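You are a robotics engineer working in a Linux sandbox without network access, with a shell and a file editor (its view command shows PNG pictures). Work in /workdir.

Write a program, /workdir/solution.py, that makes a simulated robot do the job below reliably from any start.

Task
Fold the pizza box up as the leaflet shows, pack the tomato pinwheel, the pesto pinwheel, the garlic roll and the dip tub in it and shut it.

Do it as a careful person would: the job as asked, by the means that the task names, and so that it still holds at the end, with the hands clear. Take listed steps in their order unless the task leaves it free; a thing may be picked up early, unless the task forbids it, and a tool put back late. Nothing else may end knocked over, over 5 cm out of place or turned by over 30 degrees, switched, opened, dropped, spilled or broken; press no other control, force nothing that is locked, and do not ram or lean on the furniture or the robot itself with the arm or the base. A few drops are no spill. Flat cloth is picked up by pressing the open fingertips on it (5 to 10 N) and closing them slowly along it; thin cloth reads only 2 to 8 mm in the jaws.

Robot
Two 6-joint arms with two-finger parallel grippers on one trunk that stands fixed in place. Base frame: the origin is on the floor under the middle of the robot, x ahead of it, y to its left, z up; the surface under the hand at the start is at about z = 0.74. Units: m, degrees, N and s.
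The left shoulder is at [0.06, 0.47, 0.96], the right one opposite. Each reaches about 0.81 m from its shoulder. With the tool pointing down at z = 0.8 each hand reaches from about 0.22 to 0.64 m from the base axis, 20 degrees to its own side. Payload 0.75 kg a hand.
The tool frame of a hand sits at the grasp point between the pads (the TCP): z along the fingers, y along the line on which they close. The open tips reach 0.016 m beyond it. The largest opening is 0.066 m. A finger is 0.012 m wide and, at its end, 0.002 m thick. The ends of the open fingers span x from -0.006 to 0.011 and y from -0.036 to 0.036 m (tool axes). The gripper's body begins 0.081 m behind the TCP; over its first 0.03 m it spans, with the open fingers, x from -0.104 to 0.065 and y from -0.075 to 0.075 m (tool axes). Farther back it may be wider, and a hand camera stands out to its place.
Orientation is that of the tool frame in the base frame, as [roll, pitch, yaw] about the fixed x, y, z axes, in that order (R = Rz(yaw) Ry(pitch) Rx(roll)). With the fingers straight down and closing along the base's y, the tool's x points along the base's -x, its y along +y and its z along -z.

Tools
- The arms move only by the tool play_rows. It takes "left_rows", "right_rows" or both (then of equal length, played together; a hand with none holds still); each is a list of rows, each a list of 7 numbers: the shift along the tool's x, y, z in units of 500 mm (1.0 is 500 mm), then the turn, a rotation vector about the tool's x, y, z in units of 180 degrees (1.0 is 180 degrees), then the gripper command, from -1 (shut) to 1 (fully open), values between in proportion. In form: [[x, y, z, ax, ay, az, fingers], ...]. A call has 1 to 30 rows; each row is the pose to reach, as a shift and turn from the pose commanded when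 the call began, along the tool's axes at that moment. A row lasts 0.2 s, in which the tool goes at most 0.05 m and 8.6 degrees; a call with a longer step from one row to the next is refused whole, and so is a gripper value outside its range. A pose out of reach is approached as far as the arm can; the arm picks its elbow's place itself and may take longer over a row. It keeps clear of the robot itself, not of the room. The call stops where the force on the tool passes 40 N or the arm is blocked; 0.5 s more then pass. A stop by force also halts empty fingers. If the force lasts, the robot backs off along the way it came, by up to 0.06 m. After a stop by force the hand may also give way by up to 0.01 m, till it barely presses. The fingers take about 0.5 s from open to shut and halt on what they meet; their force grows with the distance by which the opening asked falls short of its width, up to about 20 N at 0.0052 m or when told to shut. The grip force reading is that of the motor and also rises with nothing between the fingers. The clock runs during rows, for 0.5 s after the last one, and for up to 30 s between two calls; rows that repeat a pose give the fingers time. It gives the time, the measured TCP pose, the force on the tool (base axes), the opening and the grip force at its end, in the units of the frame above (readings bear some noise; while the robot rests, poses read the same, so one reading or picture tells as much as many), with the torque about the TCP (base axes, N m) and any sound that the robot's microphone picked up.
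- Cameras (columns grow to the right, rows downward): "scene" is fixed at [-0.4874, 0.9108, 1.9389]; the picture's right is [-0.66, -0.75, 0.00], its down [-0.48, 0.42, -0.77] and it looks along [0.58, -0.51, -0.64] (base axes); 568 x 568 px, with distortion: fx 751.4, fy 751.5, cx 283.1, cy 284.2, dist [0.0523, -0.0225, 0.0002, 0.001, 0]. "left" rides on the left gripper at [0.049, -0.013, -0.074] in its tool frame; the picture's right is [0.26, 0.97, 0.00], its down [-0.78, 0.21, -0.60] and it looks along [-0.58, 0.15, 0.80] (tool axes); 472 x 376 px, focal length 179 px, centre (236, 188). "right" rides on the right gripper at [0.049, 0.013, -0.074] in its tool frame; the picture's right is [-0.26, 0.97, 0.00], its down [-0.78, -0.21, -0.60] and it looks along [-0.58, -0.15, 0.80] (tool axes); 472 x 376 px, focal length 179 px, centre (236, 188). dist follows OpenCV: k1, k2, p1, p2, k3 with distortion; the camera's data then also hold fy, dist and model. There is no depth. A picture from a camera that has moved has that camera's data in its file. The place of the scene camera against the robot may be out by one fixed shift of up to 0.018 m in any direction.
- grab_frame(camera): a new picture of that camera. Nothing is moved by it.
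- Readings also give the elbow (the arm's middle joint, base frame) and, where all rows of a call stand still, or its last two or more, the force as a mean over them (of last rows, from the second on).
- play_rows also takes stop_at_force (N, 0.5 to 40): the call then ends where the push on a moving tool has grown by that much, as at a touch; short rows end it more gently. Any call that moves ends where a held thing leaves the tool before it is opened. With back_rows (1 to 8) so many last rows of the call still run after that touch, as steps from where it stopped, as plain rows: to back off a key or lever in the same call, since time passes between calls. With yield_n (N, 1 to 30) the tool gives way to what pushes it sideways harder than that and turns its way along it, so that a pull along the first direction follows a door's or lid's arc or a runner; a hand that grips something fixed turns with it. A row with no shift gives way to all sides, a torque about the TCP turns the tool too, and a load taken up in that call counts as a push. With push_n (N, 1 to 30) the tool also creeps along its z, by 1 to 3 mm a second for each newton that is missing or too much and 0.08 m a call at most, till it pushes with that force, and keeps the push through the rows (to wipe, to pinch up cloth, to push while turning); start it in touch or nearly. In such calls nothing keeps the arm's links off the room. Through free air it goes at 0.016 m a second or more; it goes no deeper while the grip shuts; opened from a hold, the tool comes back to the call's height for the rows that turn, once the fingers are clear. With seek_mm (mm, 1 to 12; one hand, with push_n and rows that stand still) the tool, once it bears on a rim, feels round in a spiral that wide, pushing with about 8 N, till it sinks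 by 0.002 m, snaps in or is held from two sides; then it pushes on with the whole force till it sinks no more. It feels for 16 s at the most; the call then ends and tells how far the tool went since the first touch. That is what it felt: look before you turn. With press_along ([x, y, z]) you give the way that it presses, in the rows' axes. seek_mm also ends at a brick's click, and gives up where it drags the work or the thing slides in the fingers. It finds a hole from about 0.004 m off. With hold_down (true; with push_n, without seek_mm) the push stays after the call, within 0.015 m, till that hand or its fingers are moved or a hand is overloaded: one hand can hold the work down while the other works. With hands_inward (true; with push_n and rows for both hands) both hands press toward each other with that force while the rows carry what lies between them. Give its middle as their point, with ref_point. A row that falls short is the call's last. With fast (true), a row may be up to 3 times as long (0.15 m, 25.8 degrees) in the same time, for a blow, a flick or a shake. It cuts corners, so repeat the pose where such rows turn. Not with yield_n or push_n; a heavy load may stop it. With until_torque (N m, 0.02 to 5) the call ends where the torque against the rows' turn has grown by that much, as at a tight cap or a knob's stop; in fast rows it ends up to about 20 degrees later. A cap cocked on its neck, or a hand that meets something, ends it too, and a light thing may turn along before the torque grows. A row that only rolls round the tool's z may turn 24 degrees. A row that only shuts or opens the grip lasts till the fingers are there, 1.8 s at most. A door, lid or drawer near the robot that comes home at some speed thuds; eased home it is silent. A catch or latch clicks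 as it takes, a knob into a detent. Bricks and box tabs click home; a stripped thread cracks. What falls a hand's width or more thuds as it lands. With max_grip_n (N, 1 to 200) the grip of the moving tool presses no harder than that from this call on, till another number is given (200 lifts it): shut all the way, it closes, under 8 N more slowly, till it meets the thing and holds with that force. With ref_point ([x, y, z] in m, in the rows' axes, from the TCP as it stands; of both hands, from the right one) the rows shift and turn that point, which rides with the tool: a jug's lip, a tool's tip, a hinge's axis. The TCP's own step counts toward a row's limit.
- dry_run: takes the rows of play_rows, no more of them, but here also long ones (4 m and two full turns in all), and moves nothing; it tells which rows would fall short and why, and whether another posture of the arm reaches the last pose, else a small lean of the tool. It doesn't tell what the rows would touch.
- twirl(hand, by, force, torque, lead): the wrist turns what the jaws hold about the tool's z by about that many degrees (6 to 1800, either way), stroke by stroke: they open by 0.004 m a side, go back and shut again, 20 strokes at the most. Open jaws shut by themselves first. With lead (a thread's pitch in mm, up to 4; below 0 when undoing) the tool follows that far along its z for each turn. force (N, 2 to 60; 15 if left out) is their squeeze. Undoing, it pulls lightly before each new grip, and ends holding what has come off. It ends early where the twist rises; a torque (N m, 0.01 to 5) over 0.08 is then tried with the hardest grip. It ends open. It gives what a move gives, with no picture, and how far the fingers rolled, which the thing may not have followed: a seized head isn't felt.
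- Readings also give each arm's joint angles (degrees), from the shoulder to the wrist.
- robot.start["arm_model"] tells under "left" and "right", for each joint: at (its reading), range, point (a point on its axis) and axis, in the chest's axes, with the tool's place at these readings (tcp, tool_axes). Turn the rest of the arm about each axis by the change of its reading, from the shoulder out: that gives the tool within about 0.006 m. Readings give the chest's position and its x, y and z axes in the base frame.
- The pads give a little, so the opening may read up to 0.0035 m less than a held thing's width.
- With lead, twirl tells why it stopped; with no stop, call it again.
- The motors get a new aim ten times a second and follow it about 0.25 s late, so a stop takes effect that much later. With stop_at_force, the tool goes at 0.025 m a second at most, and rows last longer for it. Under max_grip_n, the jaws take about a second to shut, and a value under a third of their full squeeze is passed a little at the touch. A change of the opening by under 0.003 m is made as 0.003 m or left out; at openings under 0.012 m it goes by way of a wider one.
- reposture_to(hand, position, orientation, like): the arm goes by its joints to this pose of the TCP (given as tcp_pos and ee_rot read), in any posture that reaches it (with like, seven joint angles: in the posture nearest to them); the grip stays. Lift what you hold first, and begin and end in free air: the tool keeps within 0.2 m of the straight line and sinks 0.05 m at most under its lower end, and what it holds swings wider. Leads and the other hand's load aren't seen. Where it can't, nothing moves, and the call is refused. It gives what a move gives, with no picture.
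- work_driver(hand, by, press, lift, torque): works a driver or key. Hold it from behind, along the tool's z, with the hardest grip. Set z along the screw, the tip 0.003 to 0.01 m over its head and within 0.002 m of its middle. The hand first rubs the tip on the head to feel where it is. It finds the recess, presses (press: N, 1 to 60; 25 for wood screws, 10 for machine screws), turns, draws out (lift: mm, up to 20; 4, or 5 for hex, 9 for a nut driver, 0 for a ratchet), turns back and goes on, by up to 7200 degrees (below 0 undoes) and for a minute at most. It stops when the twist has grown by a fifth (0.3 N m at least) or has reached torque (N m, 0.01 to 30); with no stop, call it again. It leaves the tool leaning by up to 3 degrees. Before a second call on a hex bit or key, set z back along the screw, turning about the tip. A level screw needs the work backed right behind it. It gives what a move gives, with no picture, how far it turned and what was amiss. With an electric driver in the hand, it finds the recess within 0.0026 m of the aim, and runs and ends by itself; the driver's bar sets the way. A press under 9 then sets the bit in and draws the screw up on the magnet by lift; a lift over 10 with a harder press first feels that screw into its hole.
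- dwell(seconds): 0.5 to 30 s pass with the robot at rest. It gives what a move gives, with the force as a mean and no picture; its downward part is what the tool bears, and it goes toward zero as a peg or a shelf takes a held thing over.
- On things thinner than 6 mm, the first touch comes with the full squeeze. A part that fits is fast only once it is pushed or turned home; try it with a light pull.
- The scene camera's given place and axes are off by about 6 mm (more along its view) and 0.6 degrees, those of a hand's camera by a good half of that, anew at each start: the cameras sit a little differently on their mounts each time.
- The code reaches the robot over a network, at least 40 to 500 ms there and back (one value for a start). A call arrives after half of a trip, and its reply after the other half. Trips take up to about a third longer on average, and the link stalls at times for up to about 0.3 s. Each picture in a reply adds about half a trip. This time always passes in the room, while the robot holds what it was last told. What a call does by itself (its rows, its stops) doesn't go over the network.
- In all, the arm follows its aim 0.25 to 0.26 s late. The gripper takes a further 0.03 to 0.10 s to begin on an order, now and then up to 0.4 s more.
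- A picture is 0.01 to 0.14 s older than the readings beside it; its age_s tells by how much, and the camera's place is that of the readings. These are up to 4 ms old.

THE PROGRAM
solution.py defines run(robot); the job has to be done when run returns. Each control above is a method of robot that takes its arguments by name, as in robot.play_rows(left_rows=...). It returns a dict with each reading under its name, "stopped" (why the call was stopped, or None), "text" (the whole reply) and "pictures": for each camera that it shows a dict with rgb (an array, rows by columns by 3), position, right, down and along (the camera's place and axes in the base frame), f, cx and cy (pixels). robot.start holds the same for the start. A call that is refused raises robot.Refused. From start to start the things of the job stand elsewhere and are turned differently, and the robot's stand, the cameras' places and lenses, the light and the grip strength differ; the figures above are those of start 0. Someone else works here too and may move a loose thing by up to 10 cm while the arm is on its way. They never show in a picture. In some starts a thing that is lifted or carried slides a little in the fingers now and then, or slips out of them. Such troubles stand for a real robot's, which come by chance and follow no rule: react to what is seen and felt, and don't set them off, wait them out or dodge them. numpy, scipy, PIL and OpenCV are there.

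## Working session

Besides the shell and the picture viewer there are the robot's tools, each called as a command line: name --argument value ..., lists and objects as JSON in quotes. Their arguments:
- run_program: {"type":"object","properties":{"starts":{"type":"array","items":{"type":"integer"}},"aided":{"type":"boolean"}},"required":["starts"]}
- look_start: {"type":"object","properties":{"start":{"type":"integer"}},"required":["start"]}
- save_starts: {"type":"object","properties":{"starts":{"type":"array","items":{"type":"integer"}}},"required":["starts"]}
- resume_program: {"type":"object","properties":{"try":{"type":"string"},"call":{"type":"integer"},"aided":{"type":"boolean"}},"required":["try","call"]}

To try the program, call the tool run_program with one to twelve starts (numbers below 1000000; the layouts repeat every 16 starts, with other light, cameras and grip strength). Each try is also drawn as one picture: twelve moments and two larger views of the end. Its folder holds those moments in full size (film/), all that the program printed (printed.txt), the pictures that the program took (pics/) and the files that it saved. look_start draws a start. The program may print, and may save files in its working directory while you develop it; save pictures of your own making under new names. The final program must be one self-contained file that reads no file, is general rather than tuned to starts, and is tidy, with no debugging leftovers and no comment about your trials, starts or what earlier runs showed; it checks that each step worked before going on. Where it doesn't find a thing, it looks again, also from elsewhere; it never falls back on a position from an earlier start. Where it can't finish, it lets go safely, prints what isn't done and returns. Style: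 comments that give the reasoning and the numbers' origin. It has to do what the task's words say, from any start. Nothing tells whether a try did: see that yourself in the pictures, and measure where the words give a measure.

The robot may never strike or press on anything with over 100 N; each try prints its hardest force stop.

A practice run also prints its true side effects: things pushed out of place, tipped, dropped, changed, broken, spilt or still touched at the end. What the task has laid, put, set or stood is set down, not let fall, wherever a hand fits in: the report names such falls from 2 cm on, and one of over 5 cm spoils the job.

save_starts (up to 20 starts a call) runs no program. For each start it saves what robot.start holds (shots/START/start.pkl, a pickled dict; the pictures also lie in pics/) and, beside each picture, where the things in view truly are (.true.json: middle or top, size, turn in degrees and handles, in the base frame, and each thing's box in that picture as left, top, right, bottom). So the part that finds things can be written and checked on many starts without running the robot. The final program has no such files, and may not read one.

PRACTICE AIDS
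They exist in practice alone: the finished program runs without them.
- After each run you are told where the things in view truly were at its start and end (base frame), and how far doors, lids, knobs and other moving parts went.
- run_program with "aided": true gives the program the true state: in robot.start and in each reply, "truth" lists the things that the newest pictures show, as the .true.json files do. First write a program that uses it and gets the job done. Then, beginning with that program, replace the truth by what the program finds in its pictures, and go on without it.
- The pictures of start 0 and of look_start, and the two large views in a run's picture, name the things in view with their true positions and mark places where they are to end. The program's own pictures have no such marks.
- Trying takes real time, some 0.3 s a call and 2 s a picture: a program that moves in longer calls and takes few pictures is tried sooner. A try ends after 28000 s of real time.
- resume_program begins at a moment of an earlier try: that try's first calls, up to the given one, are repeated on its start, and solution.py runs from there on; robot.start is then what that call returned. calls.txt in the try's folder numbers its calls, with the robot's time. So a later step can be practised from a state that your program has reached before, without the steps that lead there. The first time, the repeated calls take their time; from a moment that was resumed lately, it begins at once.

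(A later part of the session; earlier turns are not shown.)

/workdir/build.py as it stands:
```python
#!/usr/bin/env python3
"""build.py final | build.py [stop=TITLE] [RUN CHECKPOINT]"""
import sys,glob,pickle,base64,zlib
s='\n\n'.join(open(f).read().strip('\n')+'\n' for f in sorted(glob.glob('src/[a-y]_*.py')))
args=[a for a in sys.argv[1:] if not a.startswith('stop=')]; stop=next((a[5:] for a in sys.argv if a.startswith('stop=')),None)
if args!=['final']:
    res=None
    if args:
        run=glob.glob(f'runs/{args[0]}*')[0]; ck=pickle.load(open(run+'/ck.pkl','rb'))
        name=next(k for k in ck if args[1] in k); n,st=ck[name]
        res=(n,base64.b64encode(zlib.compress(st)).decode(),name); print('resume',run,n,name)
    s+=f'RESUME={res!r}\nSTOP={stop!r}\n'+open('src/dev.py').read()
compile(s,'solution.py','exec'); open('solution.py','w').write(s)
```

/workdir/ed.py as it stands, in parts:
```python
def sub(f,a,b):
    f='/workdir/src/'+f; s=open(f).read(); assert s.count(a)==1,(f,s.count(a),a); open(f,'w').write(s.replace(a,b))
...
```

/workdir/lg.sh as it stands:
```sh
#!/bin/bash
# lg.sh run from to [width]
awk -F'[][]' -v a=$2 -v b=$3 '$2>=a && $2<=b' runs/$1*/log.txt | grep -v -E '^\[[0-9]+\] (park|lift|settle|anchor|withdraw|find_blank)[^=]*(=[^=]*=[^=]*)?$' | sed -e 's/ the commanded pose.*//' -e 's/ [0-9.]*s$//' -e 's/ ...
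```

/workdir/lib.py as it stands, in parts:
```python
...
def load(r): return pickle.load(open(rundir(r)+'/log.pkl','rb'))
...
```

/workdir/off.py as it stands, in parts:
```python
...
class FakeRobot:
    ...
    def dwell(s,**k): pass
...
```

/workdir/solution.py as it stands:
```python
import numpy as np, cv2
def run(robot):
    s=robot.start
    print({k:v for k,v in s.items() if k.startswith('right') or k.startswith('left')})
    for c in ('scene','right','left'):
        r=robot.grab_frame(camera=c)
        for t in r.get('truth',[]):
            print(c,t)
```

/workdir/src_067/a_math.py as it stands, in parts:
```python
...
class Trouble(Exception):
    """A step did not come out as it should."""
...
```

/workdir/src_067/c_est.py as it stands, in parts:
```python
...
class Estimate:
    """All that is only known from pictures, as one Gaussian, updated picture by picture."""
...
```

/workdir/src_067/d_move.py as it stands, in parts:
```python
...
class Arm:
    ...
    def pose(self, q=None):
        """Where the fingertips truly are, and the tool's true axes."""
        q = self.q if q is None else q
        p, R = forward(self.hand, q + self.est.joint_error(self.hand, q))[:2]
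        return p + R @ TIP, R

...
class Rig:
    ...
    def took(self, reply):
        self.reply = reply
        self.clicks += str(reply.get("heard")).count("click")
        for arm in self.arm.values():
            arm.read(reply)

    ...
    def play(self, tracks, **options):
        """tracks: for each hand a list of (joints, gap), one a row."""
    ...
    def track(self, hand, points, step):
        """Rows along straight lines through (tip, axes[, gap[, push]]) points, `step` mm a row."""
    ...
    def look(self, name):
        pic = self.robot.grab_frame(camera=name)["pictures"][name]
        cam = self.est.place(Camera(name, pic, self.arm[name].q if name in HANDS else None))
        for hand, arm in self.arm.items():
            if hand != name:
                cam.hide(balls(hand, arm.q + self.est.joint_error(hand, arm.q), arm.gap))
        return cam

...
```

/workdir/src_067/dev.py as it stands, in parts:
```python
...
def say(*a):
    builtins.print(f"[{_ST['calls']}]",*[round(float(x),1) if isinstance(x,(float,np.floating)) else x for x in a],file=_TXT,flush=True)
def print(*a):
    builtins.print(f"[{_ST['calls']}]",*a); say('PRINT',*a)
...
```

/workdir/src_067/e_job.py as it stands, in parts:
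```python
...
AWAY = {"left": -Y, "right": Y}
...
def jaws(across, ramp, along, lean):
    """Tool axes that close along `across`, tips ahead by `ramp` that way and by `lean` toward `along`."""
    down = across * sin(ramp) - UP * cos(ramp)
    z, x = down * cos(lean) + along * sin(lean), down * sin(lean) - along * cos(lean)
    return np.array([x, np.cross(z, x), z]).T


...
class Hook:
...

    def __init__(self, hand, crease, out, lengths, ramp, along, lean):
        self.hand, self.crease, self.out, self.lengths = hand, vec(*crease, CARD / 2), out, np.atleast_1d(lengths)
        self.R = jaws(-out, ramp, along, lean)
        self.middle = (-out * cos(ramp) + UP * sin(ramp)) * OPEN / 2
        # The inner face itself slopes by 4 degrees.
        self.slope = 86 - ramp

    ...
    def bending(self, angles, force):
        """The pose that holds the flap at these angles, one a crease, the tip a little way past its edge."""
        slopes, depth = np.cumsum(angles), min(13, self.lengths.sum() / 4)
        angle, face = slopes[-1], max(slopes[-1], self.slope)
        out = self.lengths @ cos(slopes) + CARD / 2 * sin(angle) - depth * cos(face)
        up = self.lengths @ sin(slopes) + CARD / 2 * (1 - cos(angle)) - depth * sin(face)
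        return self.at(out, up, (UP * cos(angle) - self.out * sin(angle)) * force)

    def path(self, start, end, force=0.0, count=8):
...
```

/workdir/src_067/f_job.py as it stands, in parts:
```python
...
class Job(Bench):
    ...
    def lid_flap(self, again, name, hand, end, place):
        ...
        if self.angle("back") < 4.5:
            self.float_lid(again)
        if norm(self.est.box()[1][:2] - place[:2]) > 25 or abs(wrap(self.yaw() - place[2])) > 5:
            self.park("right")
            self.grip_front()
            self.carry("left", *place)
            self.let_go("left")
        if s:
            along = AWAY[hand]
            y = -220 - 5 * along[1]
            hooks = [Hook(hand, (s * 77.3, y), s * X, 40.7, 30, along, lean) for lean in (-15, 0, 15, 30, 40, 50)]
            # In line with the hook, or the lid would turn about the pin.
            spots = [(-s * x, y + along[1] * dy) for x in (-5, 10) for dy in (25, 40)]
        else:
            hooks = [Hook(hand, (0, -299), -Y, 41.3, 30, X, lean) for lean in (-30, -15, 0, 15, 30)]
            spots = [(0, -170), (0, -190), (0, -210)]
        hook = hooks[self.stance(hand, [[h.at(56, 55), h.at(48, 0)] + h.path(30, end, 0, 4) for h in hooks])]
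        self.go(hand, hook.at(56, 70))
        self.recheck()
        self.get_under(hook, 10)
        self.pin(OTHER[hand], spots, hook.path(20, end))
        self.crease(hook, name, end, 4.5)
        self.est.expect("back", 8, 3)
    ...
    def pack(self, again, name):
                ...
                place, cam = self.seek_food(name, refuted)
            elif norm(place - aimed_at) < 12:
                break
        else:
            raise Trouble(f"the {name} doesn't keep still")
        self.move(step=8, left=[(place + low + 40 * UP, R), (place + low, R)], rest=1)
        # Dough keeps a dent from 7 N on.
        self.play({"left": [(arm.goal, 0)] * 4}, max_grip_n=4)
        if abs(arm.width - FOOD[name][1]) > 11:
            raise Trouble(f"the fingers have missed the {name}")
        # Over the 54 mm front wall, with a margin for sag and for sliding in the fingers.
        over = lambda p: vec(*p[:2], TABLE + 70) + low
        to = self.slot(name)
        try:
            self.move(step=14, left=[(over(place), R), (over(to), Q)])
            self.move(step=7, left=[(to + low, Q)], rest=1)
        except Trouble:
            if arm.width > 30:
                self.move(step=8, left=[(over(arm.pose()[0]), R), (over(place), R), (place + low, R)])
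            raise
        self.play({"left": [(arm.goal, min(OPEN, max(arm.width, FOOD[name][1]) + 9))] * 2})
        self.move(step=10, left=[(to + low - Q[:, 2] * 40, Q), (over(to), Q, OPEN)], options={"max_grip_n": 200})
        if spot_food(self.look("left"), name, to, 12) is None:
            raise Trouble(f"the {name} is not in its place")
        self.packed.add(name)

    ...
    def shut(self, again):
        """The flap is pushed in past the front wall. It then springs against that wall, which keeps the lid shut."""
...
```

View /workdir/v/pv.png

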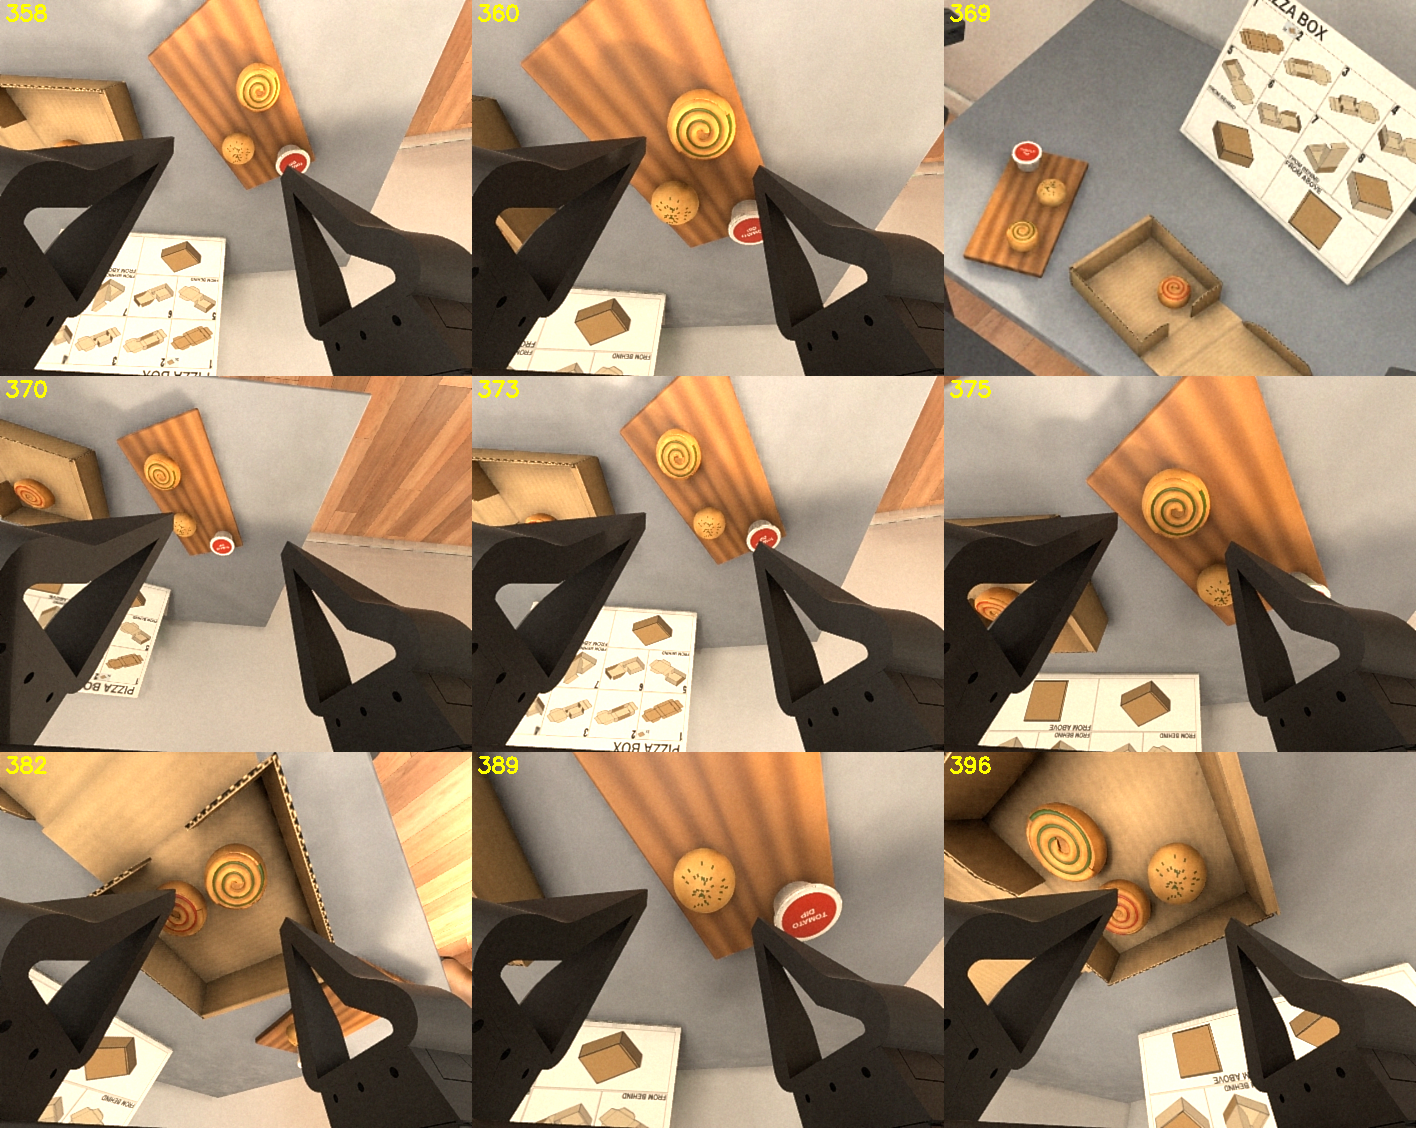

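```bash
cd /workdir && grep -h -B1 -A2 'pack l.*held thing left' runs/0[5-6]*/log.txt | cut -c1-170; grep -l 'pack l.*held thing left' runs/0*/log.txt; cat src/dev.py; cat ed.py
```

```text
[321] pack l4 w=52.1 F=5  
[322] pack l28 w=26.6 F=3  !! stopped in row 6 (left hand): the held thing left the tool; the commanded pose is now the measured one ['stopped in row 6 (left hand): the h
[322] PRINT packing the pesto pinwheel: stopped in row 6 (left hand): the held thing left the tool; the commanded pose is now the measured one
[323] anchor<withdraw  
--
[342] pack<pack l4 w=52.8 F=5  
[343] pack<pack l27 w=28.7 F=3 pesto=[423,307,764,0] !! stopped in row 10 (left hand): the held thing left the tool; the commanded pose is now the measured one ['stopped 
[343] PRINT packing the pesto pinwheel: stopped in row 10 (left hand): the held thing left the tool; the commanded pose is now the measured one
[344] anchor<withdraw  
--
[329] pack l4 w=52.9 F=5  
[330] pack l27 w=31.9 F=1  !! stopped in row 7 (left hand): the held thing left the tool; the commanded pose is now the measured one ['stopped in row 7 (left hand): the h
[331] anchor<pack  
[332] pack l12 w=0.0 F=33 pesto=[410,333,763,0] 
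runs/063_start52/log.txt
runs/065_start53/log.txt
runs/069_start1009/log.txt
# ---- dev helpers
import pickle, base64, time, traceback, zlib, inspect, builtins
np.set_printoptions(precision=1, suppress=True, linewidth=220)
_LOG=[]; _TXT=open('log.txt','w'); _ST={'calls':0,'truth':{}, 'ck':{}, 'last':{}}
SHORT={'right side':'near','left side':'far','right front ear':'near front ear','left front ear':'far front ear','right back ear':'near back ear','left back ear':'far back ear','front wall':'front','wall top':'top','inner wall':'inner','back wall':'back','lid':'lid','lid flap':'flap','right lid wing':'near wing','left lid wing':'far wing'}
ABBR={'near front ear':'nfe','far front ear':'ffe','near back ear':'nbe','far back ear':'fbe','near wing':'nw','far wing':'fw'}
def say(*a):
    builtins.print(f"[{_ST['calls']}]",*[round(float(x),1) if isinstance(x,(float,np.floating)) else x for x in a],file=_TXT,flush=True)
def print(*a):
    builtins.print(f"[{_ST['calls']}]",*a); say('PRINT',*a)
def changes():
    T,L,o=_ST['truth'],_ST['last'],[]
    for n,t in T.items():
        if n in NAMES and 'now' in t:
            if abs(t['now']-L.get(n,0))>2.5: L[n]=t['now']; o.append(f"{ABBR.get(n,n)}={t['now']:.0f}")
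        elif n=='pizza box' or n in FOOD:
            p=np.r_[np.array(t['centre'])*1000,wrap(t.get('yaw',0)+180)*(n=='pizza box')]
            if abs(p-L.get(n,0)).max()>3: L[n]=p; o.append(f"{n[:5]}={np.round(p).astype(int).tolist()}".replace(' ',''))
    return ' '.join(o)
class Spy:
    def __init__(s,r):
        s.r=r; s.start=r.start; s.Refused=r.Refused; s.note(r.start)
    def note(s,d):
        for t in d.get('truth',[]) or []:
            n=t['name'].replace('pizza box ',''); t=dict(t); t['call']=_ST['calls']; _ST['truth'][SHORT.get(n,n)]=t
    def __getattr__(s,n):
        def f(**k):
            d=getattr(s.r,n)(**k); _ST['calls']+=1; s.note(d)
            e={a:b for a,b in d.items() if a not in('pictures','text')}; e['fn']=n; e['call']=_ST['calls']
            e['pictures']={c:{a:b for a,b in p.items() if a!='rgb'} for c,p in d.get('pictures',{}).items()}
            rig=_ST.get('rig')
            if rig: e['x']=rig.est.x.copy(); e['arm']={h:(a.goal.copy(),a.way.copy(),a.sent,a.q.copy(),a.gap) for h,a in rig.arm.items()}
            if n=='grab_frame' and rig: e['C']=rig.est.C.astype(np.float64); e['jpg']=cv2.imencode('.png',d['pictures'][k['camera']]['rgb'])[1]
            _LOG.append(e)
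            ex=[l for l in d.get('text','').split('\n') if l and not l.startswith(('left','right','time','chest','taken','stops so far'))]
            fr=[]; f_=inspect.currentframe().f_back
            while f_ and f_.f_code.co_name not in('attempt','run'):
                if f_.f_code.co_name not in('play','move','slide','travel','go','look','<listcomp>','<lambda>'): fr.append(f_.f_code.co_name)
                f_=f_.f_back
            ch=changes(); hands=[h for h in HANDS if h+'_rows' in k]
            if n!='grab_frame' or ch: say('<'.join(fr[:2]),*[f"{h[0]}{len(k[h+'_rows'])} w={d[h+'_grip_width']*1000:.1f} F={norm(d[h+'_force']):.0f}" for h in hands],ch,*(['!!',d.get('stopped'),ex] if d.get('stopped') or ex else []),d.get('heard') or '')
            return d
        return f
def cmp(rig):
    e=rig.est; T=_ST['truth']; A=e.angles()
    d=e.x[BOX_AT:BOX_AT+4][[0,1,3]]
    if 'pizza box' not in T: return f'est {d} '+' '.join(f'{ABBR.get(n,n)}={a:.0f}' for n,a in A.items() if abs(a)>2)
    b=T['pizza box']; t=np.r_[np.array(b['centre'][:2])*1000,wrap(b['yaw']+180)]
    return f'est {d} err {d-t} '+' '.join(f"{ABBR.get(n,n)}={A[n]:.0f}/{T[n]['now']:.0f}" for n in NAMES if n in T and 'now' in T[n] and abs(A[n]-T[n]['now'])>3)
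def checkpoint(rig,name):
    _ST['ck'][name]=(_ST['calls'],pickle.dumps({k:v for k,v in vars(rig).items() if k not in('arm','est','robot','reply','shape')}|{'arm':{h:{k:v for k,v in vars(a).items() if k!='est'} for h,a in rig.arm.items()},'est':vars(rig.est)}))
    T=_ST['truth']
    say('== done',name,'t',rig.reply.get('time'),' '.join(f"{ABBR.get(n,n)}={T[n]['now']:.0f}" for n in NAMES if n in T and abs(T[n].get('now',0))>2))
def restore(rig):
    _ST['calls']=RESUME[0]; S=pickle.loads(zlib.decompress(base64.b64decode(RESUME[1])))
    vars(rig.est).update(S.pop('est'))
    for h,a in S.pop('arm').items(): vars(rig.arm[h]).update({'adrift':False}|a)
    vars(rig).update(S); rig.reply=rig.robot.start
class Halt(BaseException): pass
_Job=Job
class Job(_Job):
    def __init__(s,robot):
        super().__init__(robot); _ST['rig']=s; _ST['skip']=RESUME is not None
    def withdraw(s):
        if _ST['skip']: _ST['skip']=False; return restore(s)
        super().withdraw()
    def steps(s):
        L=list(super().steps())
        return L[[t for t,_ in L].index(RESUME[2])+1:] if RESUME else L
    def attempt(s,title,step):
        ok=super().attempt(title,step)
        if ok: checkpoint(s,title)
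        if STOP and STOP in title: raise Halt
        return ok
    def survey(s,*o):
        t=time.process_time(); r=super().survey(*o); say('   survey',cmp(s),f'{time.process_time()-t:.1f}s'); return r
    def find_blank(s,again):
        super().find_blank(again); say('   found',cmp(s),s.est.x[:34])
    def see_food(s,cam,name,*a):
        p=super().see_food(cam,name,*a); T=_ST['truth'].get(name)
        say('   food',name,p,'err',None if p is None or not T else p[:2]-np.array(T['centre'][:2])*1000); return p
_run=run
def run(robot):
    try: _run(Spy(robot))
    except Halt: pass
    except Exception: say('\n'.join(l for l in traceback.format_exc().split('\n') if not l.strip().startswith(('~','^')))[-1200:]); builtins.print('CRASH')
    finally: pickle.dump(_LOG,open('log.pkl','wb')); pickle.dump(_ST['ck'],open('ck.pkl','wb'))
def sub(f,a,b):
    f='/workdir/src/'+f; s=open(f).read(); assert s.count(a)==1,(f,s.count(a),a); open(f,'w').write(s.replace(a,b))
def cut(f,a,b,new):
    "replace from the start of a up to (not including) b"
    f='/workdir/src/'+f; s=open(f).read(); assert s.count(a)==1,(f,s.count(a),a); i=s.index(a); j=s.index(b,i+1); open(f,'w').write(s[:i]+new+s[j:])
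```

```bash
cd /workdir && python3 build.py >/dev/null && cat lib.py | head -30; ./lg.sh 069_start1007 268 300 170; cat > t20.py <<'E'
from lib import *
import ast
L=load('069_start1007'); e=[e for e in L if e['call']==int(sys.argv[1])][0]
est=Estimate(); est.x=e['x'].copy()
for r,c,yaw in (('070',(434,53),167),('071',(430,56),167),('072',(430,56),167)):
    d=ast.literal_eval(open(f'runs/{r}_start1007/printed.txt').readline())
    B=Rz(yaw+180); c=vec(*c,740)
    for h in HANDS:
        p,R=Arm(h,d,est).pose(); w=d[h+'_grip_width']*1000
        print(r,h,[B.T@(p+s*R[:,1]*w/2-c) for s in (1,-1)])
E
OMP_NUM_THREADS=1 python3 t20.py 280
```

```text
import glob,pickle,sys,json
_g=glob
for _f in sorted(_g.glob('/workdir/src/[a-y]_*.py')): exec(compile(open(_f).read(),_f,'exec'))
from mont import mont
np.set_printoptions(precision=1, suppress=True, linewidth=220)
def rundir(r): return sorted(_g.glob(f'/workdir/runs/{r}*'))[0]
def load(r): return pickle.load(open(rundir(r)+'/log.pkl','rb'))
def camof(e):
    (name,p),=e['pictures'].items(); p=dict(p); p['rgb']=cv2.imdecode(e['jpg'],1)
    est=Estimate(); est.x=e['x'].copy(); est.C=e['C'].copy()
    return est,est.place(Camera(name,p,e['arm'][name][3] if name in HANDS else None))
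SHORT={'right side':'near','left side':'far','right front ear':'near front ear','left front ear':'far front ear','right back ear':'near back ear','left back ear':'far back ear','front wall':'front','wall top':'top','inner wall':'inner','back wall':'back','lid':'lid','lid flap':'flap','right lid wing':'near wing','left lid wing':'far wing'}
def surveys(r):
    """groups of consecutive pictures: (call, est before, cams, truth dict)"""
    L=load(r); T={}; out=[]; grp=[]
    for e in L+[{}]:
        if 'jpg' not in e and grp:
            est=camof(grp[0])[0]; cams=[]
            for g in grp:
                c=est.place(camof(g)[1]); cams.append(c)
                for h in HANDS:
                    if h!=c.name: c.hide(balls(h,g['arm'][h][3],g[h+'_grip_width']*1000 if h+'_grip_width' in g else 66))
            out.append((grp[0]['call'],est,cams,dict(T))); grp=[]
        for t in e.get('truth',[]) or []:
            n=t['name'].replace('pizza box ',''); T[SHORT.get(n,n)]=t
        if 'jpg' in e: grp.append(e)
    return out
def perr(e,T):
    b=T['pizza box']; return e.x[BOX_AT:BOX_AT+4][[0,1,3]]-np.r_[np.array(b['centre'][:2])*1000,wrap(b['yaw']+180)]
[270]    survey est [427.2  54.3 -11.4] err [-6.8  1.3  0.6] top=89/84 inner=90/96 nw=93/97
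[271] get_under<lid_flap r13 w=65.9 F=14  
[272] pin<lid_flap l19 w=0.0 F=3  
[273] pin<lid_flap l10 w=0.0 F=19 pizza=[429,56,755,-11] fw=14 
[274] crease<lid_flap l16 w=0.0 F=20 r16 w=65.9 F=15 fw=85 
[276] crease<lid_flap l9 w=0.0 F=20 r9 w=65.9 F=12 fw=117 
[278] crease<lid_flap l9 w=0.0 F=16 r9 w=64.4 F=19 fw=172 
[281] crease<lid_flap l8 w=0.0 F=21 r8 w=65.9 F=11 fw=97 
[283] lift<crease l9 w=0.0 F=5 pizza=[433,54,741,-13] 
[287]    survey est [425.5  54.9 -12.6] err [-7.5  0.9  0.4] top=89/84 inner=90/96 nw=93/97
[287] == done the far wing t 602.1 front=90 top=84 inner=96 back=7 far=90 ffe=90 fbe=93 fw=97 near=89 nfe=90 nbe=92 nw=97
[288] lid_flap r13 w=65.9 F=6  
[291]    survey est [425.5  54.8 -12.6] err [-7.5  0.8  0.4] top=89/84 inner=90/96 nw=93/97
[292] get_under<lid_flap r12 w=65.9 F=7  
[293] pin<lid_flap l13 w=0.0 F=15  
[294] pin<lid_flap l9 w=0.0 F=16 pizza=[432,56,753,-13] flap=10 
[295] crease<lid_flap l16 w=0.0 F=16 r16 w=65.9 F=11 flap=95 
[296] crease<lid_flap l9 w=0.0 F=19 r9 w=65.9 F=10 flap=121 
[297] crease<lid_flap l8 w=0.0 F=16 r8 w=65.9 F=3 flap=61 
[299] lift<crease l9 w=0.0 F=6 pizza=[433,55,741,-13] 
070 left [array([-8.7, 95.8, 85.8]), array([-8. , 69.4, 85.9])]
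070 right [array([  48.1, -225. ,   37.1]), array([ 105.3, -223.9,    4.4])]
071 left [array([ -12.9, -186.5,    5.2]), array([ -12.9, -186.5,    5.2])]
071 right [array([  49.9, -225. ,   38. ]), array([ 107.1, -223.6,    5.3])]
072 left [array([ -13.9, -185.7,    3.2]), array([ -13.9, -185.7,    3.2])]
072 right [array([   8.2, -227.5,   64.5]), array([  64.6, -225.9,   30.4])]
```

```bash
cd /workdir && cp -r src src_068 && python3 - <<'E'
from ed import *
sub('e_job.py','''    def __init__(self, hand, crease, out, lengths, ramp, along, lean):
        self.hand, self.crease, self.out, self.lengths = hand, vec(*crease, CARD / 2), out, np.atleast_1d(lengths)
        self.R = jaws(-out, ramp, along, lean)
''','''    def __init__(self, hand, crease, out, lengths, ramp, along, lean, spare=0):
        self.hand, self.crease, self.out, self.lengths = hand, vec(*crease, CARD / 2), out, np.atleast_1d(lengths)
        self.R, self.spare = jaws(-out, ramp, along, lean), spare
''')
sub('e_job.py','''        """The pose that holds the flap at these angles, one a crease, the tip a little way past its edge."""
        slopes, depth = np.cumsum(angles), min(13, self.lengths.sum() / 4)
        angle, face = slopes[-1], max(slopes[-1], self.slope)
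''','''        """The pose that holds the flap at these angles, one a crease, the tip a little way past its edge.

        An error across the table counts against that depth most while the flap is low; `spare` mm make up for it."""
        slopes = np.cumsum(angles)
        angle, face = slopes[-1], max(slopes[-1], self.slope)
        depth = min(13, self.lengths.sum() / 4) + self.spare * max(0, cos(angle))
''')
sub('f_job.py','''        if s:
            along = AWAY[hand]
            y = -220 - 5 * along[1]
            hooks = [Hook(hand, (s * 77.3, y), s * X, 40.7, 30, along, lean) for lean in (-15, 0, 15, 30, 40, 50)]
''','''        # As the pin presses it down, the lid slides off the finger's ramp by some 4 mm.
        spare = 9 + 2 * again
        if s:
            along = AWAY[hand]
            y, leans = -220 - 5 * along[1], (-15, 0, 15, 30, 40, 50)
            hooks = [Hook(hand, (s * 77.3, y), s * X, 40.7, 30, along, lean, spare) for lean in leans]
''')
sub('f_job.py','''Hook(hand, (0, -299), -Y, 41.3, 30, X, lean) for''','''Hook(hand, (0, -299), -Y, 41.3, 30, X, lean, spare) for''')
sub('f_job.py','''        if abs(arm.width - FOOD[name][1]) > 11:
            raise''','''        holding = lambda: abs(arm.width - FOOD[name][1]) < 11
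        if not holding():
            raise''')
sub('f_job.py','''            if arm.width > 30:
                self.move''','''            # Empty jaws take a second to shut. Whatever still keeps them open is put back, not let fall.
            self.took(self.robot.dwell(seconds=1.5))
            if holding():
                self.move''')
E
cat > hack_bias.py <<'E'

BIAS=%s; SPARE=%s
TRIES=len(BIAS)
_J2=Job
class Job(_J2):
    def lid_flap(s,again,**k):
        s.bias=BIAS[again]; s.dirn={'far wing':X,'near wing':-X,'flap':-Y}[k['name']]
        say('BIAS',s.bias); super().lid_flap(0,**k)
    def recheck(s):
        super().recheck()
        if getattr(s,'bias',0): s.est.x[BOX_AT:BOX_AT+3]+=s.est.box()[0]@s.dirn*s.bias
_H=Hook
class Hook(_H):
    def __init__(s,*a):
        super().__init__(*a)
        if s.spare and SPARE is not None: s.spare=SPARE
E
cat > hb.sh <<'E'
#!/bin/bash
# hb.sh RUN CK STOP BIASLIST SPARE
python3 build.py "stop=$3" $1 "$2"; printf "$(cat hack_bias.py)" "$4" "$5" >> solution.py
E
chmod +x hb.sh; ./hb.sh 069_start1007 "near wing" "far wing" "[9,7.5,6,4.5,3,1.5,0]" None
```

```text
resume runs/069_start1007 258 the near wing
```

resume_program --try "069_start1007" --call 258 --aided true

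```text
start 1007: the program ran to its end; ended at 657 s after 54 calls; force stops 0; side effects: none; picture: runs/073_start1007/film.png
truly, at the start (base frame, m): pizza box middle [0.462, -0.059, 0.741], turned 172.0 degrees; tomato pinwheel middle [0.397, 0.281, 0.764], turned -74.0 degrees; pizza box inside top [0.461, -0.06, 0.743], turned 172.0 degrees; pesto pinwheel middle [0.471, 0.328, 0.764], turned 56.0 degrees; garlic roll middle [0.513, 0.251, 0.767], turned -104.0 degrees; dip tub middle [0.585, 0.299, 0.767], turned -104.0 degrees; pizza box right side middle [0.356, -0.044, 0.741], turned to 0.0 degrees (shut 90.0, open 0.0); pizza box right front ear middle [0.371, 0.067, 0.741], turned to -0.0 degrees (shut 90.0, open 0.0); pizza box right back ear middle [0.341, -0.155, 0.741], turned to 0.0 degrees (shut 90.0, open 0.0); pizza box front wall middle [0.476, 0.052, 0.741], turned to -0.0 degrees (shut 90.0, open 0.0); pizza box wall top middle [0.48, 0.08, 0.741], turned to -0.0 degrees (shut 90.0, open 0.0); pizza box back wall middle [0.447, -0.169, 0.741], turned to -0.0 degrees (shut 90.0, open 0.0); pizza box inner wall middle [0.484, 0.108, 0.741], turned to 0.0 degrees (shut 90.0, open 0.0); serving board middle [0.49, 0.29, 0.746], turned -104.0 degrees; pizza box left side middle [0.567, -0.073, 0.741], turned to 0.0 degrees (shut 90.0, open 0.0); pizza box left front ear middle [0.582, 0.039, 0.741], turned to -0.0 degrees (shut 90.0, open 0.0)
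truly, at the end (base frame, m): pizza box middle [0.424, 0.057, 0.741], turned 166.0 degrees; tomato pinwheel middle [0.397, 0.281, 0.764], turned -74.0 degrees; pizza box inside top [0.423, 0.055, 0.743], turned 166.0 degrees; pesto pinwheel middle [0.471, 0.328, 0.764], turned 56.0 degrees; garlic roll middle [0.513, 0.251, 0.767], turned -104.0 degrees; dip tub middle [0.585, 0.299, 0.767], turned -104.0 degrees; pizza box lid middle [0.371, -0.154, 0.757], turned to -1.1 degrees (shut 90.0, open 0.0); pizza box right lid wing middle [0.298, -0.137, 0.777], turned to 97.1 degrees (shut 90.0, open 0.0); pizza box left lid wing middle [0.443, -0.173, 0.777], turned to 96.8 degrees (shut 90.0, open 0.0); pizza box back wall middle [0.397, -0.052, 0.745], turned to 7.6 degrees (shut 90.0, open 0.0); pizza box right back ear middle [0.352, -0.01, 0.767], turned to 92.4 degrees (shut 90.0, open 0.0); pizza box left back ear middle [0.456, -0.036, 0.767], turned to 93.1 degrees (shut 90.0, open 0.0); pizza box lid flap middle [0.346, -0.252, 0.769], turned to 1.3 degrees (shut 90.0, open 0.0); pizza box right side middle [0.344, 0.077, 0.767], turned to 88.9 degrees (shut 90.0, open 0.0); pizza box left side middle [0.503, 0.037, 0.767], turned to 89.7 degrees (shut 90.0, open 0.0); pizza box wall top middle [0.444, 0.138, 0.792], turned to 83.7 degrees (shut 90.0, open 0.0)
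truly, parts that move: pizza box right side turns from 90 (shut) to 0 (open) degrees: 0 at the start, -8.4 to 145 on the way, 88.9 at the end; pizza box right front ear turns from 90 (shut) to 0 (open) degrees: -0 at the start, -22.3 to 155.8 on the way, 89.6 at the end; pizza box right back ear turns from 90 (shut) to 0 (open) degrees: 0 at the start, -22.3 to 172 on the way, 92.4 at the end; pizza box front wall turns from 90 (shut) to 0 (open) degrees: -0 at the start, -0 to 91 on the way, 89.5 at the end; pizza box wall top turns from 90 (shut) to 0 (open) degrees: -0 at the start, -0 to 98.1 on the way, 83.7 at the end; pizza box back wall turns from 90 (shut) to 0 (open) degrees: -0 at the start, -1.7 to 10 on the way, 7.6 at the end; pizza box inner wall turns from 90 (shut) to 0 (open) degrees: 0 at the start, 0 to 110.7 on the way, 95.4 at the end; pizza box left side turns from 90 (shut) to 0 (open) degrees: 0 at the start, 0 to 139.2 on the way, 89.7 at the end
[287] the far wing: the far wing stands at 3 degrees only
```

```bash
cd /workdir && grep -E 'BIAS|PRINT|crease|pin<|done|Error' runs/073*/log.txt | cut -c1-150
```

```text
[258] BIAS 9
[272] pin<lid_flap l18 w=0.0 F=4  
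[273] pin<lid_flap l10 w=0.0 F=21 pizza=[422,57,753,-12] 
[274] crease<lid_flap l15 w=0.0 F=20 r15 w=65.9 F=13  
[275] settle<crease r2 w=65.9 F=11  
[276] crease<lid_flap l9 w=0.0 F=15 r9 w=65.9 F=11  
[277] settle<crease r2 w=65.9 F=9  
[278] crease<lid_flap l9 w=0.0 F=17 r9 w=65.9 F=4  
[279] settle<crease r2 w=65.9 F=8  
[280] settle<crease r2 w=65.9 F=2  
[281] crease<lid_flap l8 w=0.0 F=20 r8 w=65.9 F=10  
[282] lift<crease r6 w=65.9 F=4  
[283] lift<crease l9 w=0.0 F=5 pizza=[422,57,741,-12] 
[287] PRINT the far wing: the far wing stands at 3 degrees only
[291] BIAS 7.5
[297] pin<lid_flap l27 w=0.0 F=13  
[298] pin<lid_flap l10 w=0.0 F=23 pizza=[421,59,753,-13] fw=7 
[299] crease<lid_flap l15 w=0.0 F=22 r15 w=65.9 F=15 fw=75 
[300] settle<crease r2 w=65.9 F=7  
[301] crease<lid_flap l9 w=0.0 F=18 r9 w=65.9 F=14 fw=100 
[302] settle<crease r2 w=65.9 F=13 fw=106 
[303] crease<lid_flap l9 w=0.0 F=14 r9 w=64.2 F=20 fw=172 
[304] settle<crease r2 w=64.2 F=19  
[305] settle<crease r2 w=64.4 F=16  
[306] crease<lid_flap l8 w=0.0 F=21 r8 w=65.9 F=10 fw=97 
[307] lift<crease r6 w=65.9 F=5  
[308] lift<crease l9 w=0.0 F=5 pizza=[424,57,741,-14] 
[312] == done the far wing t 656.0 front=90 top=84 inner=95 back=8 far=90 ffe=90 fbe=93 fw=97 near=89 nfe=90 nbe=92 nw=97
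```

```bash
cd /workdir && ./hb.sh 069_start1007 "near wing" "far wing" "[9,7.5,6,4.5,3,1.5,0]" 0
```

```text
resume runs/069_start1007 258 the near wing
```

resume_program --try "069_start1007" --call 258 --aided true

```text
start 1007: the program ran to its end; ended at 933 s after 179 calls; force stops 0; side effects: none; picture: runs/074_start1007/film.png
truly, at the start (base frame, m): pizza box middle [0.462, -0.059, 0.741], turned 172.0 degrees; tomato pinwheel middle [0.397, 0.281, 0.764], turned -74.0 degrees; pizza box inside top [0.461, -0.06, 0.743], turned 172.0 degrees; pesto pinwheel middle [0.471, 0.328, 0.764], turned 56.0 degrees; garlic roll middle [0.513, 0.251, 0.767], turned -104.0 degrees; dip tub middle [0.585, 0.299, 0.767], turned -104.0 degrees; pizza box right side middle [0.356, -0.044, 0.741], turned to 0.0 degrees (shut 90.0, open 0.0); pizza box right front ear middle [0.371, 0.067, 0.741], turned to -0.0 degrees (shut 90.0, open 0.0); pizza box right back ear middle [0.341, -0.155, 0.741], turned to 0.0 degrees (shut 90.0, open 0.0); pizza box front wall middle [0.476, 0.052, 0.741], turned to -0.0 degrees (shut 90.0, open 0.0); pizza box wall top middle [0.48, 0.08, 0.741], turned to -0.0 degrees (shut 90.0, open 0.0); pizza box back wall middle [0.447, -0.169, 0.741], turned to -0.0 degrees (shut 90.0, open 0.0); pizza box inner wall middle [0.484, 0.108, 0.741], turned to 0.0 degrees (shut 90.0, open 0.0); serving board middle [0.49, 0.29, 0.746], turned -104.0 degrees; pizza box left side middle [0.567, -0.073, 0.741], turned to 0.0 degrees (shut 90.0, open 0.0); pizza box left front ear middle [0.582, 0.039, 0.741], turned to -0.0 degrees (shut 90.0, open 0.0)
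truly, at the end (base frame, m): pizza box middle [0.413, 0.071, 0.741], turned 166.0 degrees; tomato pinwheel middle [0.397, 0.281, 0.764], turned -74.0 degrees; pizza box inside top [0.413, 0.07, 0.743], turned 166.0 degrees; pesto pinwheel middle [0.471, 0.328, 0.764], turned 56.0 degrees; garlic roll middle [0.513, 0.251, 0.767], turned -104.0 degrees; dip tub middle [0.585, 0.299, 0.767], turned -104.0 degrees; pizza box lid middle [0.361, -0.139, 0.758], turned to -1.0 degrees (shut 90.0, open 0.0); pizza box right lid wing middle [0.288, -0.122, 0.777], turned to 97.0 degrees (shut 90.0, open 0.0); pizza box left lid wing middle [0.433, -0.159, 0.777], turned to 97.0 degrees (shut 90.0, open 0.0); pizza box back wall middle [0.386, -0.037, 0.745], turned to 7.6 degrees (shut 90.0, open 0.0); pizza box right back ear middle [0.341, 0.005, 0.767], turned to 92.2 degrees (shut 90.0, open 0.0); pizza box left back ear middle [0.446, -0.021, 0.767], turned to 92.8 degrees (shut 90.0, open 0.0); pizza box lid flap middle [0.336, -0.238, 0.77], turned to 1.1 degrees (shut 90.0, open 0.0); pizza box right side middle [0.334, 0.091, 0.767], turned to 88.9 degrees (shut 90.0, open 0.0); pizza box left side middle [0.493, 0.051, 0.767], turned to 89.4 degrees (shut 90.0, open 0.0); pizza box wall top middle [0.434, 0.152, 0.792], turned to 83.8 degrees (shut 90.0, open 0.0)
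truly, parts that move: pizza box right side turns from 90 (shut) to 0 (open) degrees: 0 at the start, 0 to 88.9 on the way, 88.9 at the end; pizza box right front ear turns from 90 (shut) to 0 (open) degrees: -0 at the start, -0 to 89.6 on the way, 89.6 at the end; pizza box right back ear turns from 90 (shut) to 0 (open) degrees: 0 at the start, 0 to 92.5 on the way, 92.2 at the end; pizza box front wall turns from 90 (shut) to 0 (open) degrees: -0 at the start, -0 to 89.6 on the way, 89.5 at the end; pizza box wall top turns from 90 (shut) to 0 (open) degrees: -0 at the start, -0 to 84.5 on the way, 83.8 at the end; pizza box back wall turns from 90 (shut) to 0 (open) degrees: -0 at the start, -0 to 8.2 on the way, 7.6 at the end; pizza box inner wall turns from 90 (shut) to 0 (open) degrees: 0 at the start, 0 to 96.2 on the way, 95.3 at the end; pizza box left side turns from 90 (shut) to 0 (open) degrees: 0 at the start, 0 to 89.8 on the way, 89.4 at the end
[287] the far wing: the far wing stands at 3 degrees only
[312] the far wing: the far wing stands at 3 degrees only
[337] the far wing: the far wing stands at 3 degrees only
[362] the far wing: the far wing stands at 3 degrees only
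[387] the far wing: the far wing stands at 3 degrees only
[412] the far wing: the far wing stands at 4 degrees only
```

```bash
cd /workdir && grep -E 'BIAS|PRINT|crease<lid_flap l1|pin<lid_flap l10|done|Error' runs/074*/log.txt | cut -c1-150
```

```text
[258] BIAS 9
[273] pin<lid_flap l10 w=0.0 F=25 pizza=[423,56,752,-12] 
[274] crease<lid_flap l16 w=0.0 F=21 r16 w=65.9 F=12  
[287] PRINT the far wing: the far wing stands at 3 degrees only
[291] BIAS 7.5
[298] pin<lid_flap l10 w=0.0 F=23 pizza=[422,59,752,-13] 
[299] crease<lid_flap l16 w=0.0 F=17 r16 w=65.9 F=12  
[312] PRINT the far wing: the far wing stands at 3 degrees only
[316] BIAS 6
[324] crease<lid_flap l16 w=0.0 F=19 r16 w=65.9 F=12 fw=0 
[337] PRINT the far wing: the far wing stands at 3 degrees only
[341] BIAS 4.5
[349] crease<lid_flap l16 w=0.0 F=20 r16 w=65.9 F=14 fw=0 
[362] PRINT the far wing: the far wing stands at 3 degrees only
[366] BIAS 3
[374] crease<lid_flap l16 w=0.0 F=20 r16 w=65.9 F=14 fw=0 
[387] PRINT the far wing: the far wing stands at 3 degrees only
[391] BIAS 1.5
[399] crease<lid_flap l16 w=0.0 F=19 r16 w=65.9 F=13 fw=1 
[412] PRINT the far wing: the far wing stands at 4 degrees only
[416] BIAS 0
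[424] crease<lid_flap l16 w=0.0 F=19 r16 w=65.9 F=16 fw=86 
[437] == done the far wing t 932.3 front=90 top=84 inner=95 back=8 far=89 fbe=93 fw=97 near=89 nfe=90 nbe=92 nw=97
```

```bash
cd /workdir && ./hb.sh 069_start1002 "floating" "the flap" "[-5,0,0,0]" None
```

```text
resume runs/069_start1002 226 floating the lid
```

resume_program --try "069_start1002" --call 226 --aided true

```text
start 1002: the program ran to its end; ended at 740 s after 66 calls; force stops 0; side effects: none; picture: runs/075_start1002/film.png
truly, at the start (base frame, m): pizza box middle [0.412, -0.052, 0.741], turned -162.0 degrees; tomato pinwheel middle [0.396, 0.335, 0.764], turned -83.0 degrees; pizza box inside top [0.412, -0.053, 0.743], turned -162.0 degrees; pesto pinwheel middle [0.476, 0.371, 0.764], turned 47.0 degrees; garlic roll middle [0.507, 0.289, 0.767], turned -113.0 degrees; dip tub middle [0.585, 0.325, 0.767], turned -113.0 degrees; pizza box right front ear middle [0.276, 0.023, 0.741], turned to -0.0 degrees (shut 90.0, open 0.0); pizza box front wall middle [0.378, 0.055, 0.741], turned to -0.0 degrees (shut 90.0, open 0.0); pizza box right side middle [0.31, -0.084, 0.741], turned to 0.0 degrees (shut 90.0, open 0.0); pizza box wall top middle [0.369, 0.082, 0.741], turned to -0.0 degrees (shut 90.0, open 0.0); pizza box inner wall middle [0.361, 0.108, 0.741], turned to 0.0 degrees (shut 90.0, open 0.0); pizza box left front ear middle [0.479, 0.088, 0.741], turned to -0.0 degrees (shut 90.0, open 0.0); pizza box right back ear middle [0.344, -0.19, 0.741], turned to 0.0 degrees (shut 90.0, open 0.0); pizza box left side middle [0.513, -0.019, 0.741], turned to 0.0 degrees (shut 90.0, open 0.0); pizza box back wall middle [0.446, -0.158, 0.741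], turned to -0.0 degrees (shut 90.0, open 0.0); serving board middle [0.49, 0.33, 0.746], turned -113.0 degrees
truly, at the end (base frame, m): pizza box middle [0.43, 0.06, 0.741], turned 167.0 degrees; tomato pinwheel middle [0.396, 0.335, 0.764], turned -83.0 degrees; pizza box inside top [0.43, 0.059, 0.743], turned 167.0 degrees; pesto pinwheel middle [0.476, 0.371, 0.764], turned 47.0 degrees; garlic roll middle [0.507, 0.289, 0.767], turned -113.0 degrees; dip tub middle [0.585, 0.325, 0.767], turned -113.0 degrees; pizza box lid middle [0.381, -0.151, 0.76], turned to -0.7 degrees (shut 90.0, open 0.0); pizza box back wall middle [0.405, -0.048, 0.745], turned to 8.7 degrees (shut 90.0, open 0.0); pizza box right lid wing middle [0.309, -0.135, 0.78], turned to 98.8 degrees (shut 90.0, open 0.0); pizza box left lid wing middle [0.453, -0.168, 0.78], turned to 99.0 degrees (shut 90.0, open 0.0); pizza box right back ear middle [0.359, -0.007, 0.767], turned to 94.4 degrees (shut 90.0, open 0.0); pizza box left back ear middle [0.464, -0.031, 0.766], turned to 94.6 degrees (shut 90.0, open 0.0); pizza box lid flap middle [0.362, -0.235, 0.791], turned to 66.6 degrees (shut 90.0, open 0.0); pizza box right side middle [0.35, 0.079, 0.767], turned to 89.4 degrees (shut 90.0, open 0.0); pizza box left side middle [0.51, 0.042, 0.767], turned to 90.0 degrees (shut 90.0, open 0.0); pizza box wall top middle [0.449, 0.142, 0.792], turned to 90.5 degrees (shut 90.0, open 0.0)
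truly, parts that move: pizza box right front ear turns from 90 (shut) to 0 (open) degrees: -0 at the start, -17.1 to 156.7 on the way, 89.6 at the end; pizza box front wall turns from 90 (shut) to 0 (open) degrees: -0 at the start, -0 to 91.1 on the way, 89.4 at the end; pizza box right side turns from 90 (shut) to 0 (open) degrees: 0 at the start, -6.3 to 142.5 on the way, 89.4 at the end; pizza box wall top turns from 90 (shut) to 0 (open) degrees: -0 at the start, -0 to 97.7 on the way, 90.5 at the end; pizza box inner wall turns from 90 (shut) to 0 (open) degrees: 0 at the start, 0 to 106.7 on the way, 88.6 at the end; pizza box left front ear turns from 90 (shut) to 0 (open) degrees: -0 at the start, -6.9 to 142.2 on the way, 89.6 at the end; pizza box right back ear turns from 90 (shut) to 0 (open) degrees: 0 at the start, -17 to 172 on the way, 94.4 at the end; pizza box left side turns from 90 (shut) to 0 (open) degrees: 0 at the start, 0 to 138.1 on the way, 90 at the end
```

```bash
cd /workdir && grep -E 'BIAS|PRINT|crease<lid|pin<lid|lift<crease l|done|Error' runs/075*/log.txt | cut -c1-150
```

```text
[226] BIAS -5
[232] pin<lid_flap r18 w=0.0 F=8  
[233] pin<lid_flap r10 w=0.0 F=15 pizza=[443,60,755,-1] nw=14 
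[234] crease<lid_flap l15 w=66.0 F=22 r15 w=0.0 F=16 nw=84 
[236] crease<lid_flap l9 w=66.0 F=17 r9 w=0.0 F=15 nw=121 
[238] crease<lid_flap l9 w=66.0 F=17 r9 w=0.0 F=17 nw=172 
[241] crease<lid_flap l8 w=65.6 F=18 r8 w=0.0 F=20 nw=99 
[242] lift<crease l6 w=65.6 F=5  
[247] == done the near wing t 631.9 front=89 top=92 inner=87 back=8 far=90 ffe=90 fbe=95 near=90 nfe=90 nbe=94 nw=99
[247] BIAS -5
[261] pin<lid_flap l15 w=0.0 F=13  
[262] pin<lid_flap l9 w=0.0 F=18 pizza=[428,60,753,-12] fw=20 
[263] crease<lid_flap l15 w=0.0 F=18 r15 w=66.0 F=17 fw=98 
[265] crease<lid_flap l9 w=0.0 F=18 r9 w=66.0 F=12 fw=120 
[267] crease<lid_flap l9 w=0.0 F=16 r9 w=64.4 F=15 fw=172 
[270] crease<lid_flap l8 w=0.0 F=21 r8 w=66.0 F=11 fw=99 
[272] lift<crease l9 w=0.0 F=11 pizza=[430,59,741,-13] 
[276] == done the far wing t 703.1 front=89 top=90 inner=89 back=8 far=90 ffe=90 fbe=95 fw=99 near=89 nfe=90 nbe=94 nw=99
[276] BIAS -5
[282] pin<lid_flap l3 w=0.0 F=15  
[283] pin<lid_flap l9 w=0.0 F=22 pizza=[429,60,754,-13] flap=10 lid=4 
[284] crease<lid_flap l16 w=0.0 F=18 r16 w=66.0 F=11 flap=105 lid=0 
[285] crease<lid_flap l9 w=0.0 F=19 r9 w=66.0 F=9 flap=128 
[286] crease<lid_flap l8 w=0.0 F=18 r8 w=66.0 F=3 flap=67 
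[288] lift<crease l9 w=0.0 F=5 pizza=[430,60,741,-13] 
[292] == done the flap t 737.7 front=89 top=90 inner=89 back=9 flap=67 far=90 ffe=90 fbe=95 fw=99 near=89 nfe=90 nbe=94 nw=99
```

```bash
cd /workdir && cat > hack_drop.py <<'E'

DROPS=%s
TRIES=6
_J2=Job
class Job(_J2):
    def pack(s,again,name):
        todo=DROPS.get(name[:3],[]); done=vars(s).setdefault('dropped',{}); k=done.get(name,0)
        s.drop=(name,todo[k]) if k<len(todo) else None
        super().pack(again,name)
    def move(s,step=35.0,rest=0,options=None,**paths):
        if step==14 and getattr(s,'drop',None):
            name,k=s.drop; s.drop=None; s.dropped[name]=s.dropped.get(name,0)+1
            t=s.track('left',paths['left'],step); k=min(k,len(t)-1); say('DROP',name,k,'of',len(t))
            t=t[:k]+[(q,OPEN) for q,*_ in t[k:k+3]]+[(t[min(k+2,len(t)-1)][0],0)]*3
            s.play({'left':t}); s.robot.dwell(seconds=1); s.look('scene'); s.look('left')
            T=_ST['truth'][name]; say('LANDED',T['centre'],'tilt',T['tilt'],'seen at',T['call'])
            raise Trouble('dropped')
        super().move(step,rest,options,**paths)
E
cat > hd.sh <<'E'
#!/bin/bash
python3 build.py "stop=dip tub" $1 "the flap"; printf "$(cat hack_drop.py)" "$2" >> solution.py
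E
chmod +x hd.sh; ./hd.sh 069_start1007 "{'tom':[5,8],'pes':[6,8],'gar':[5,8],'dip':[5,8]}"
```

```text
resume runs/069_start1007 303 the flap
```

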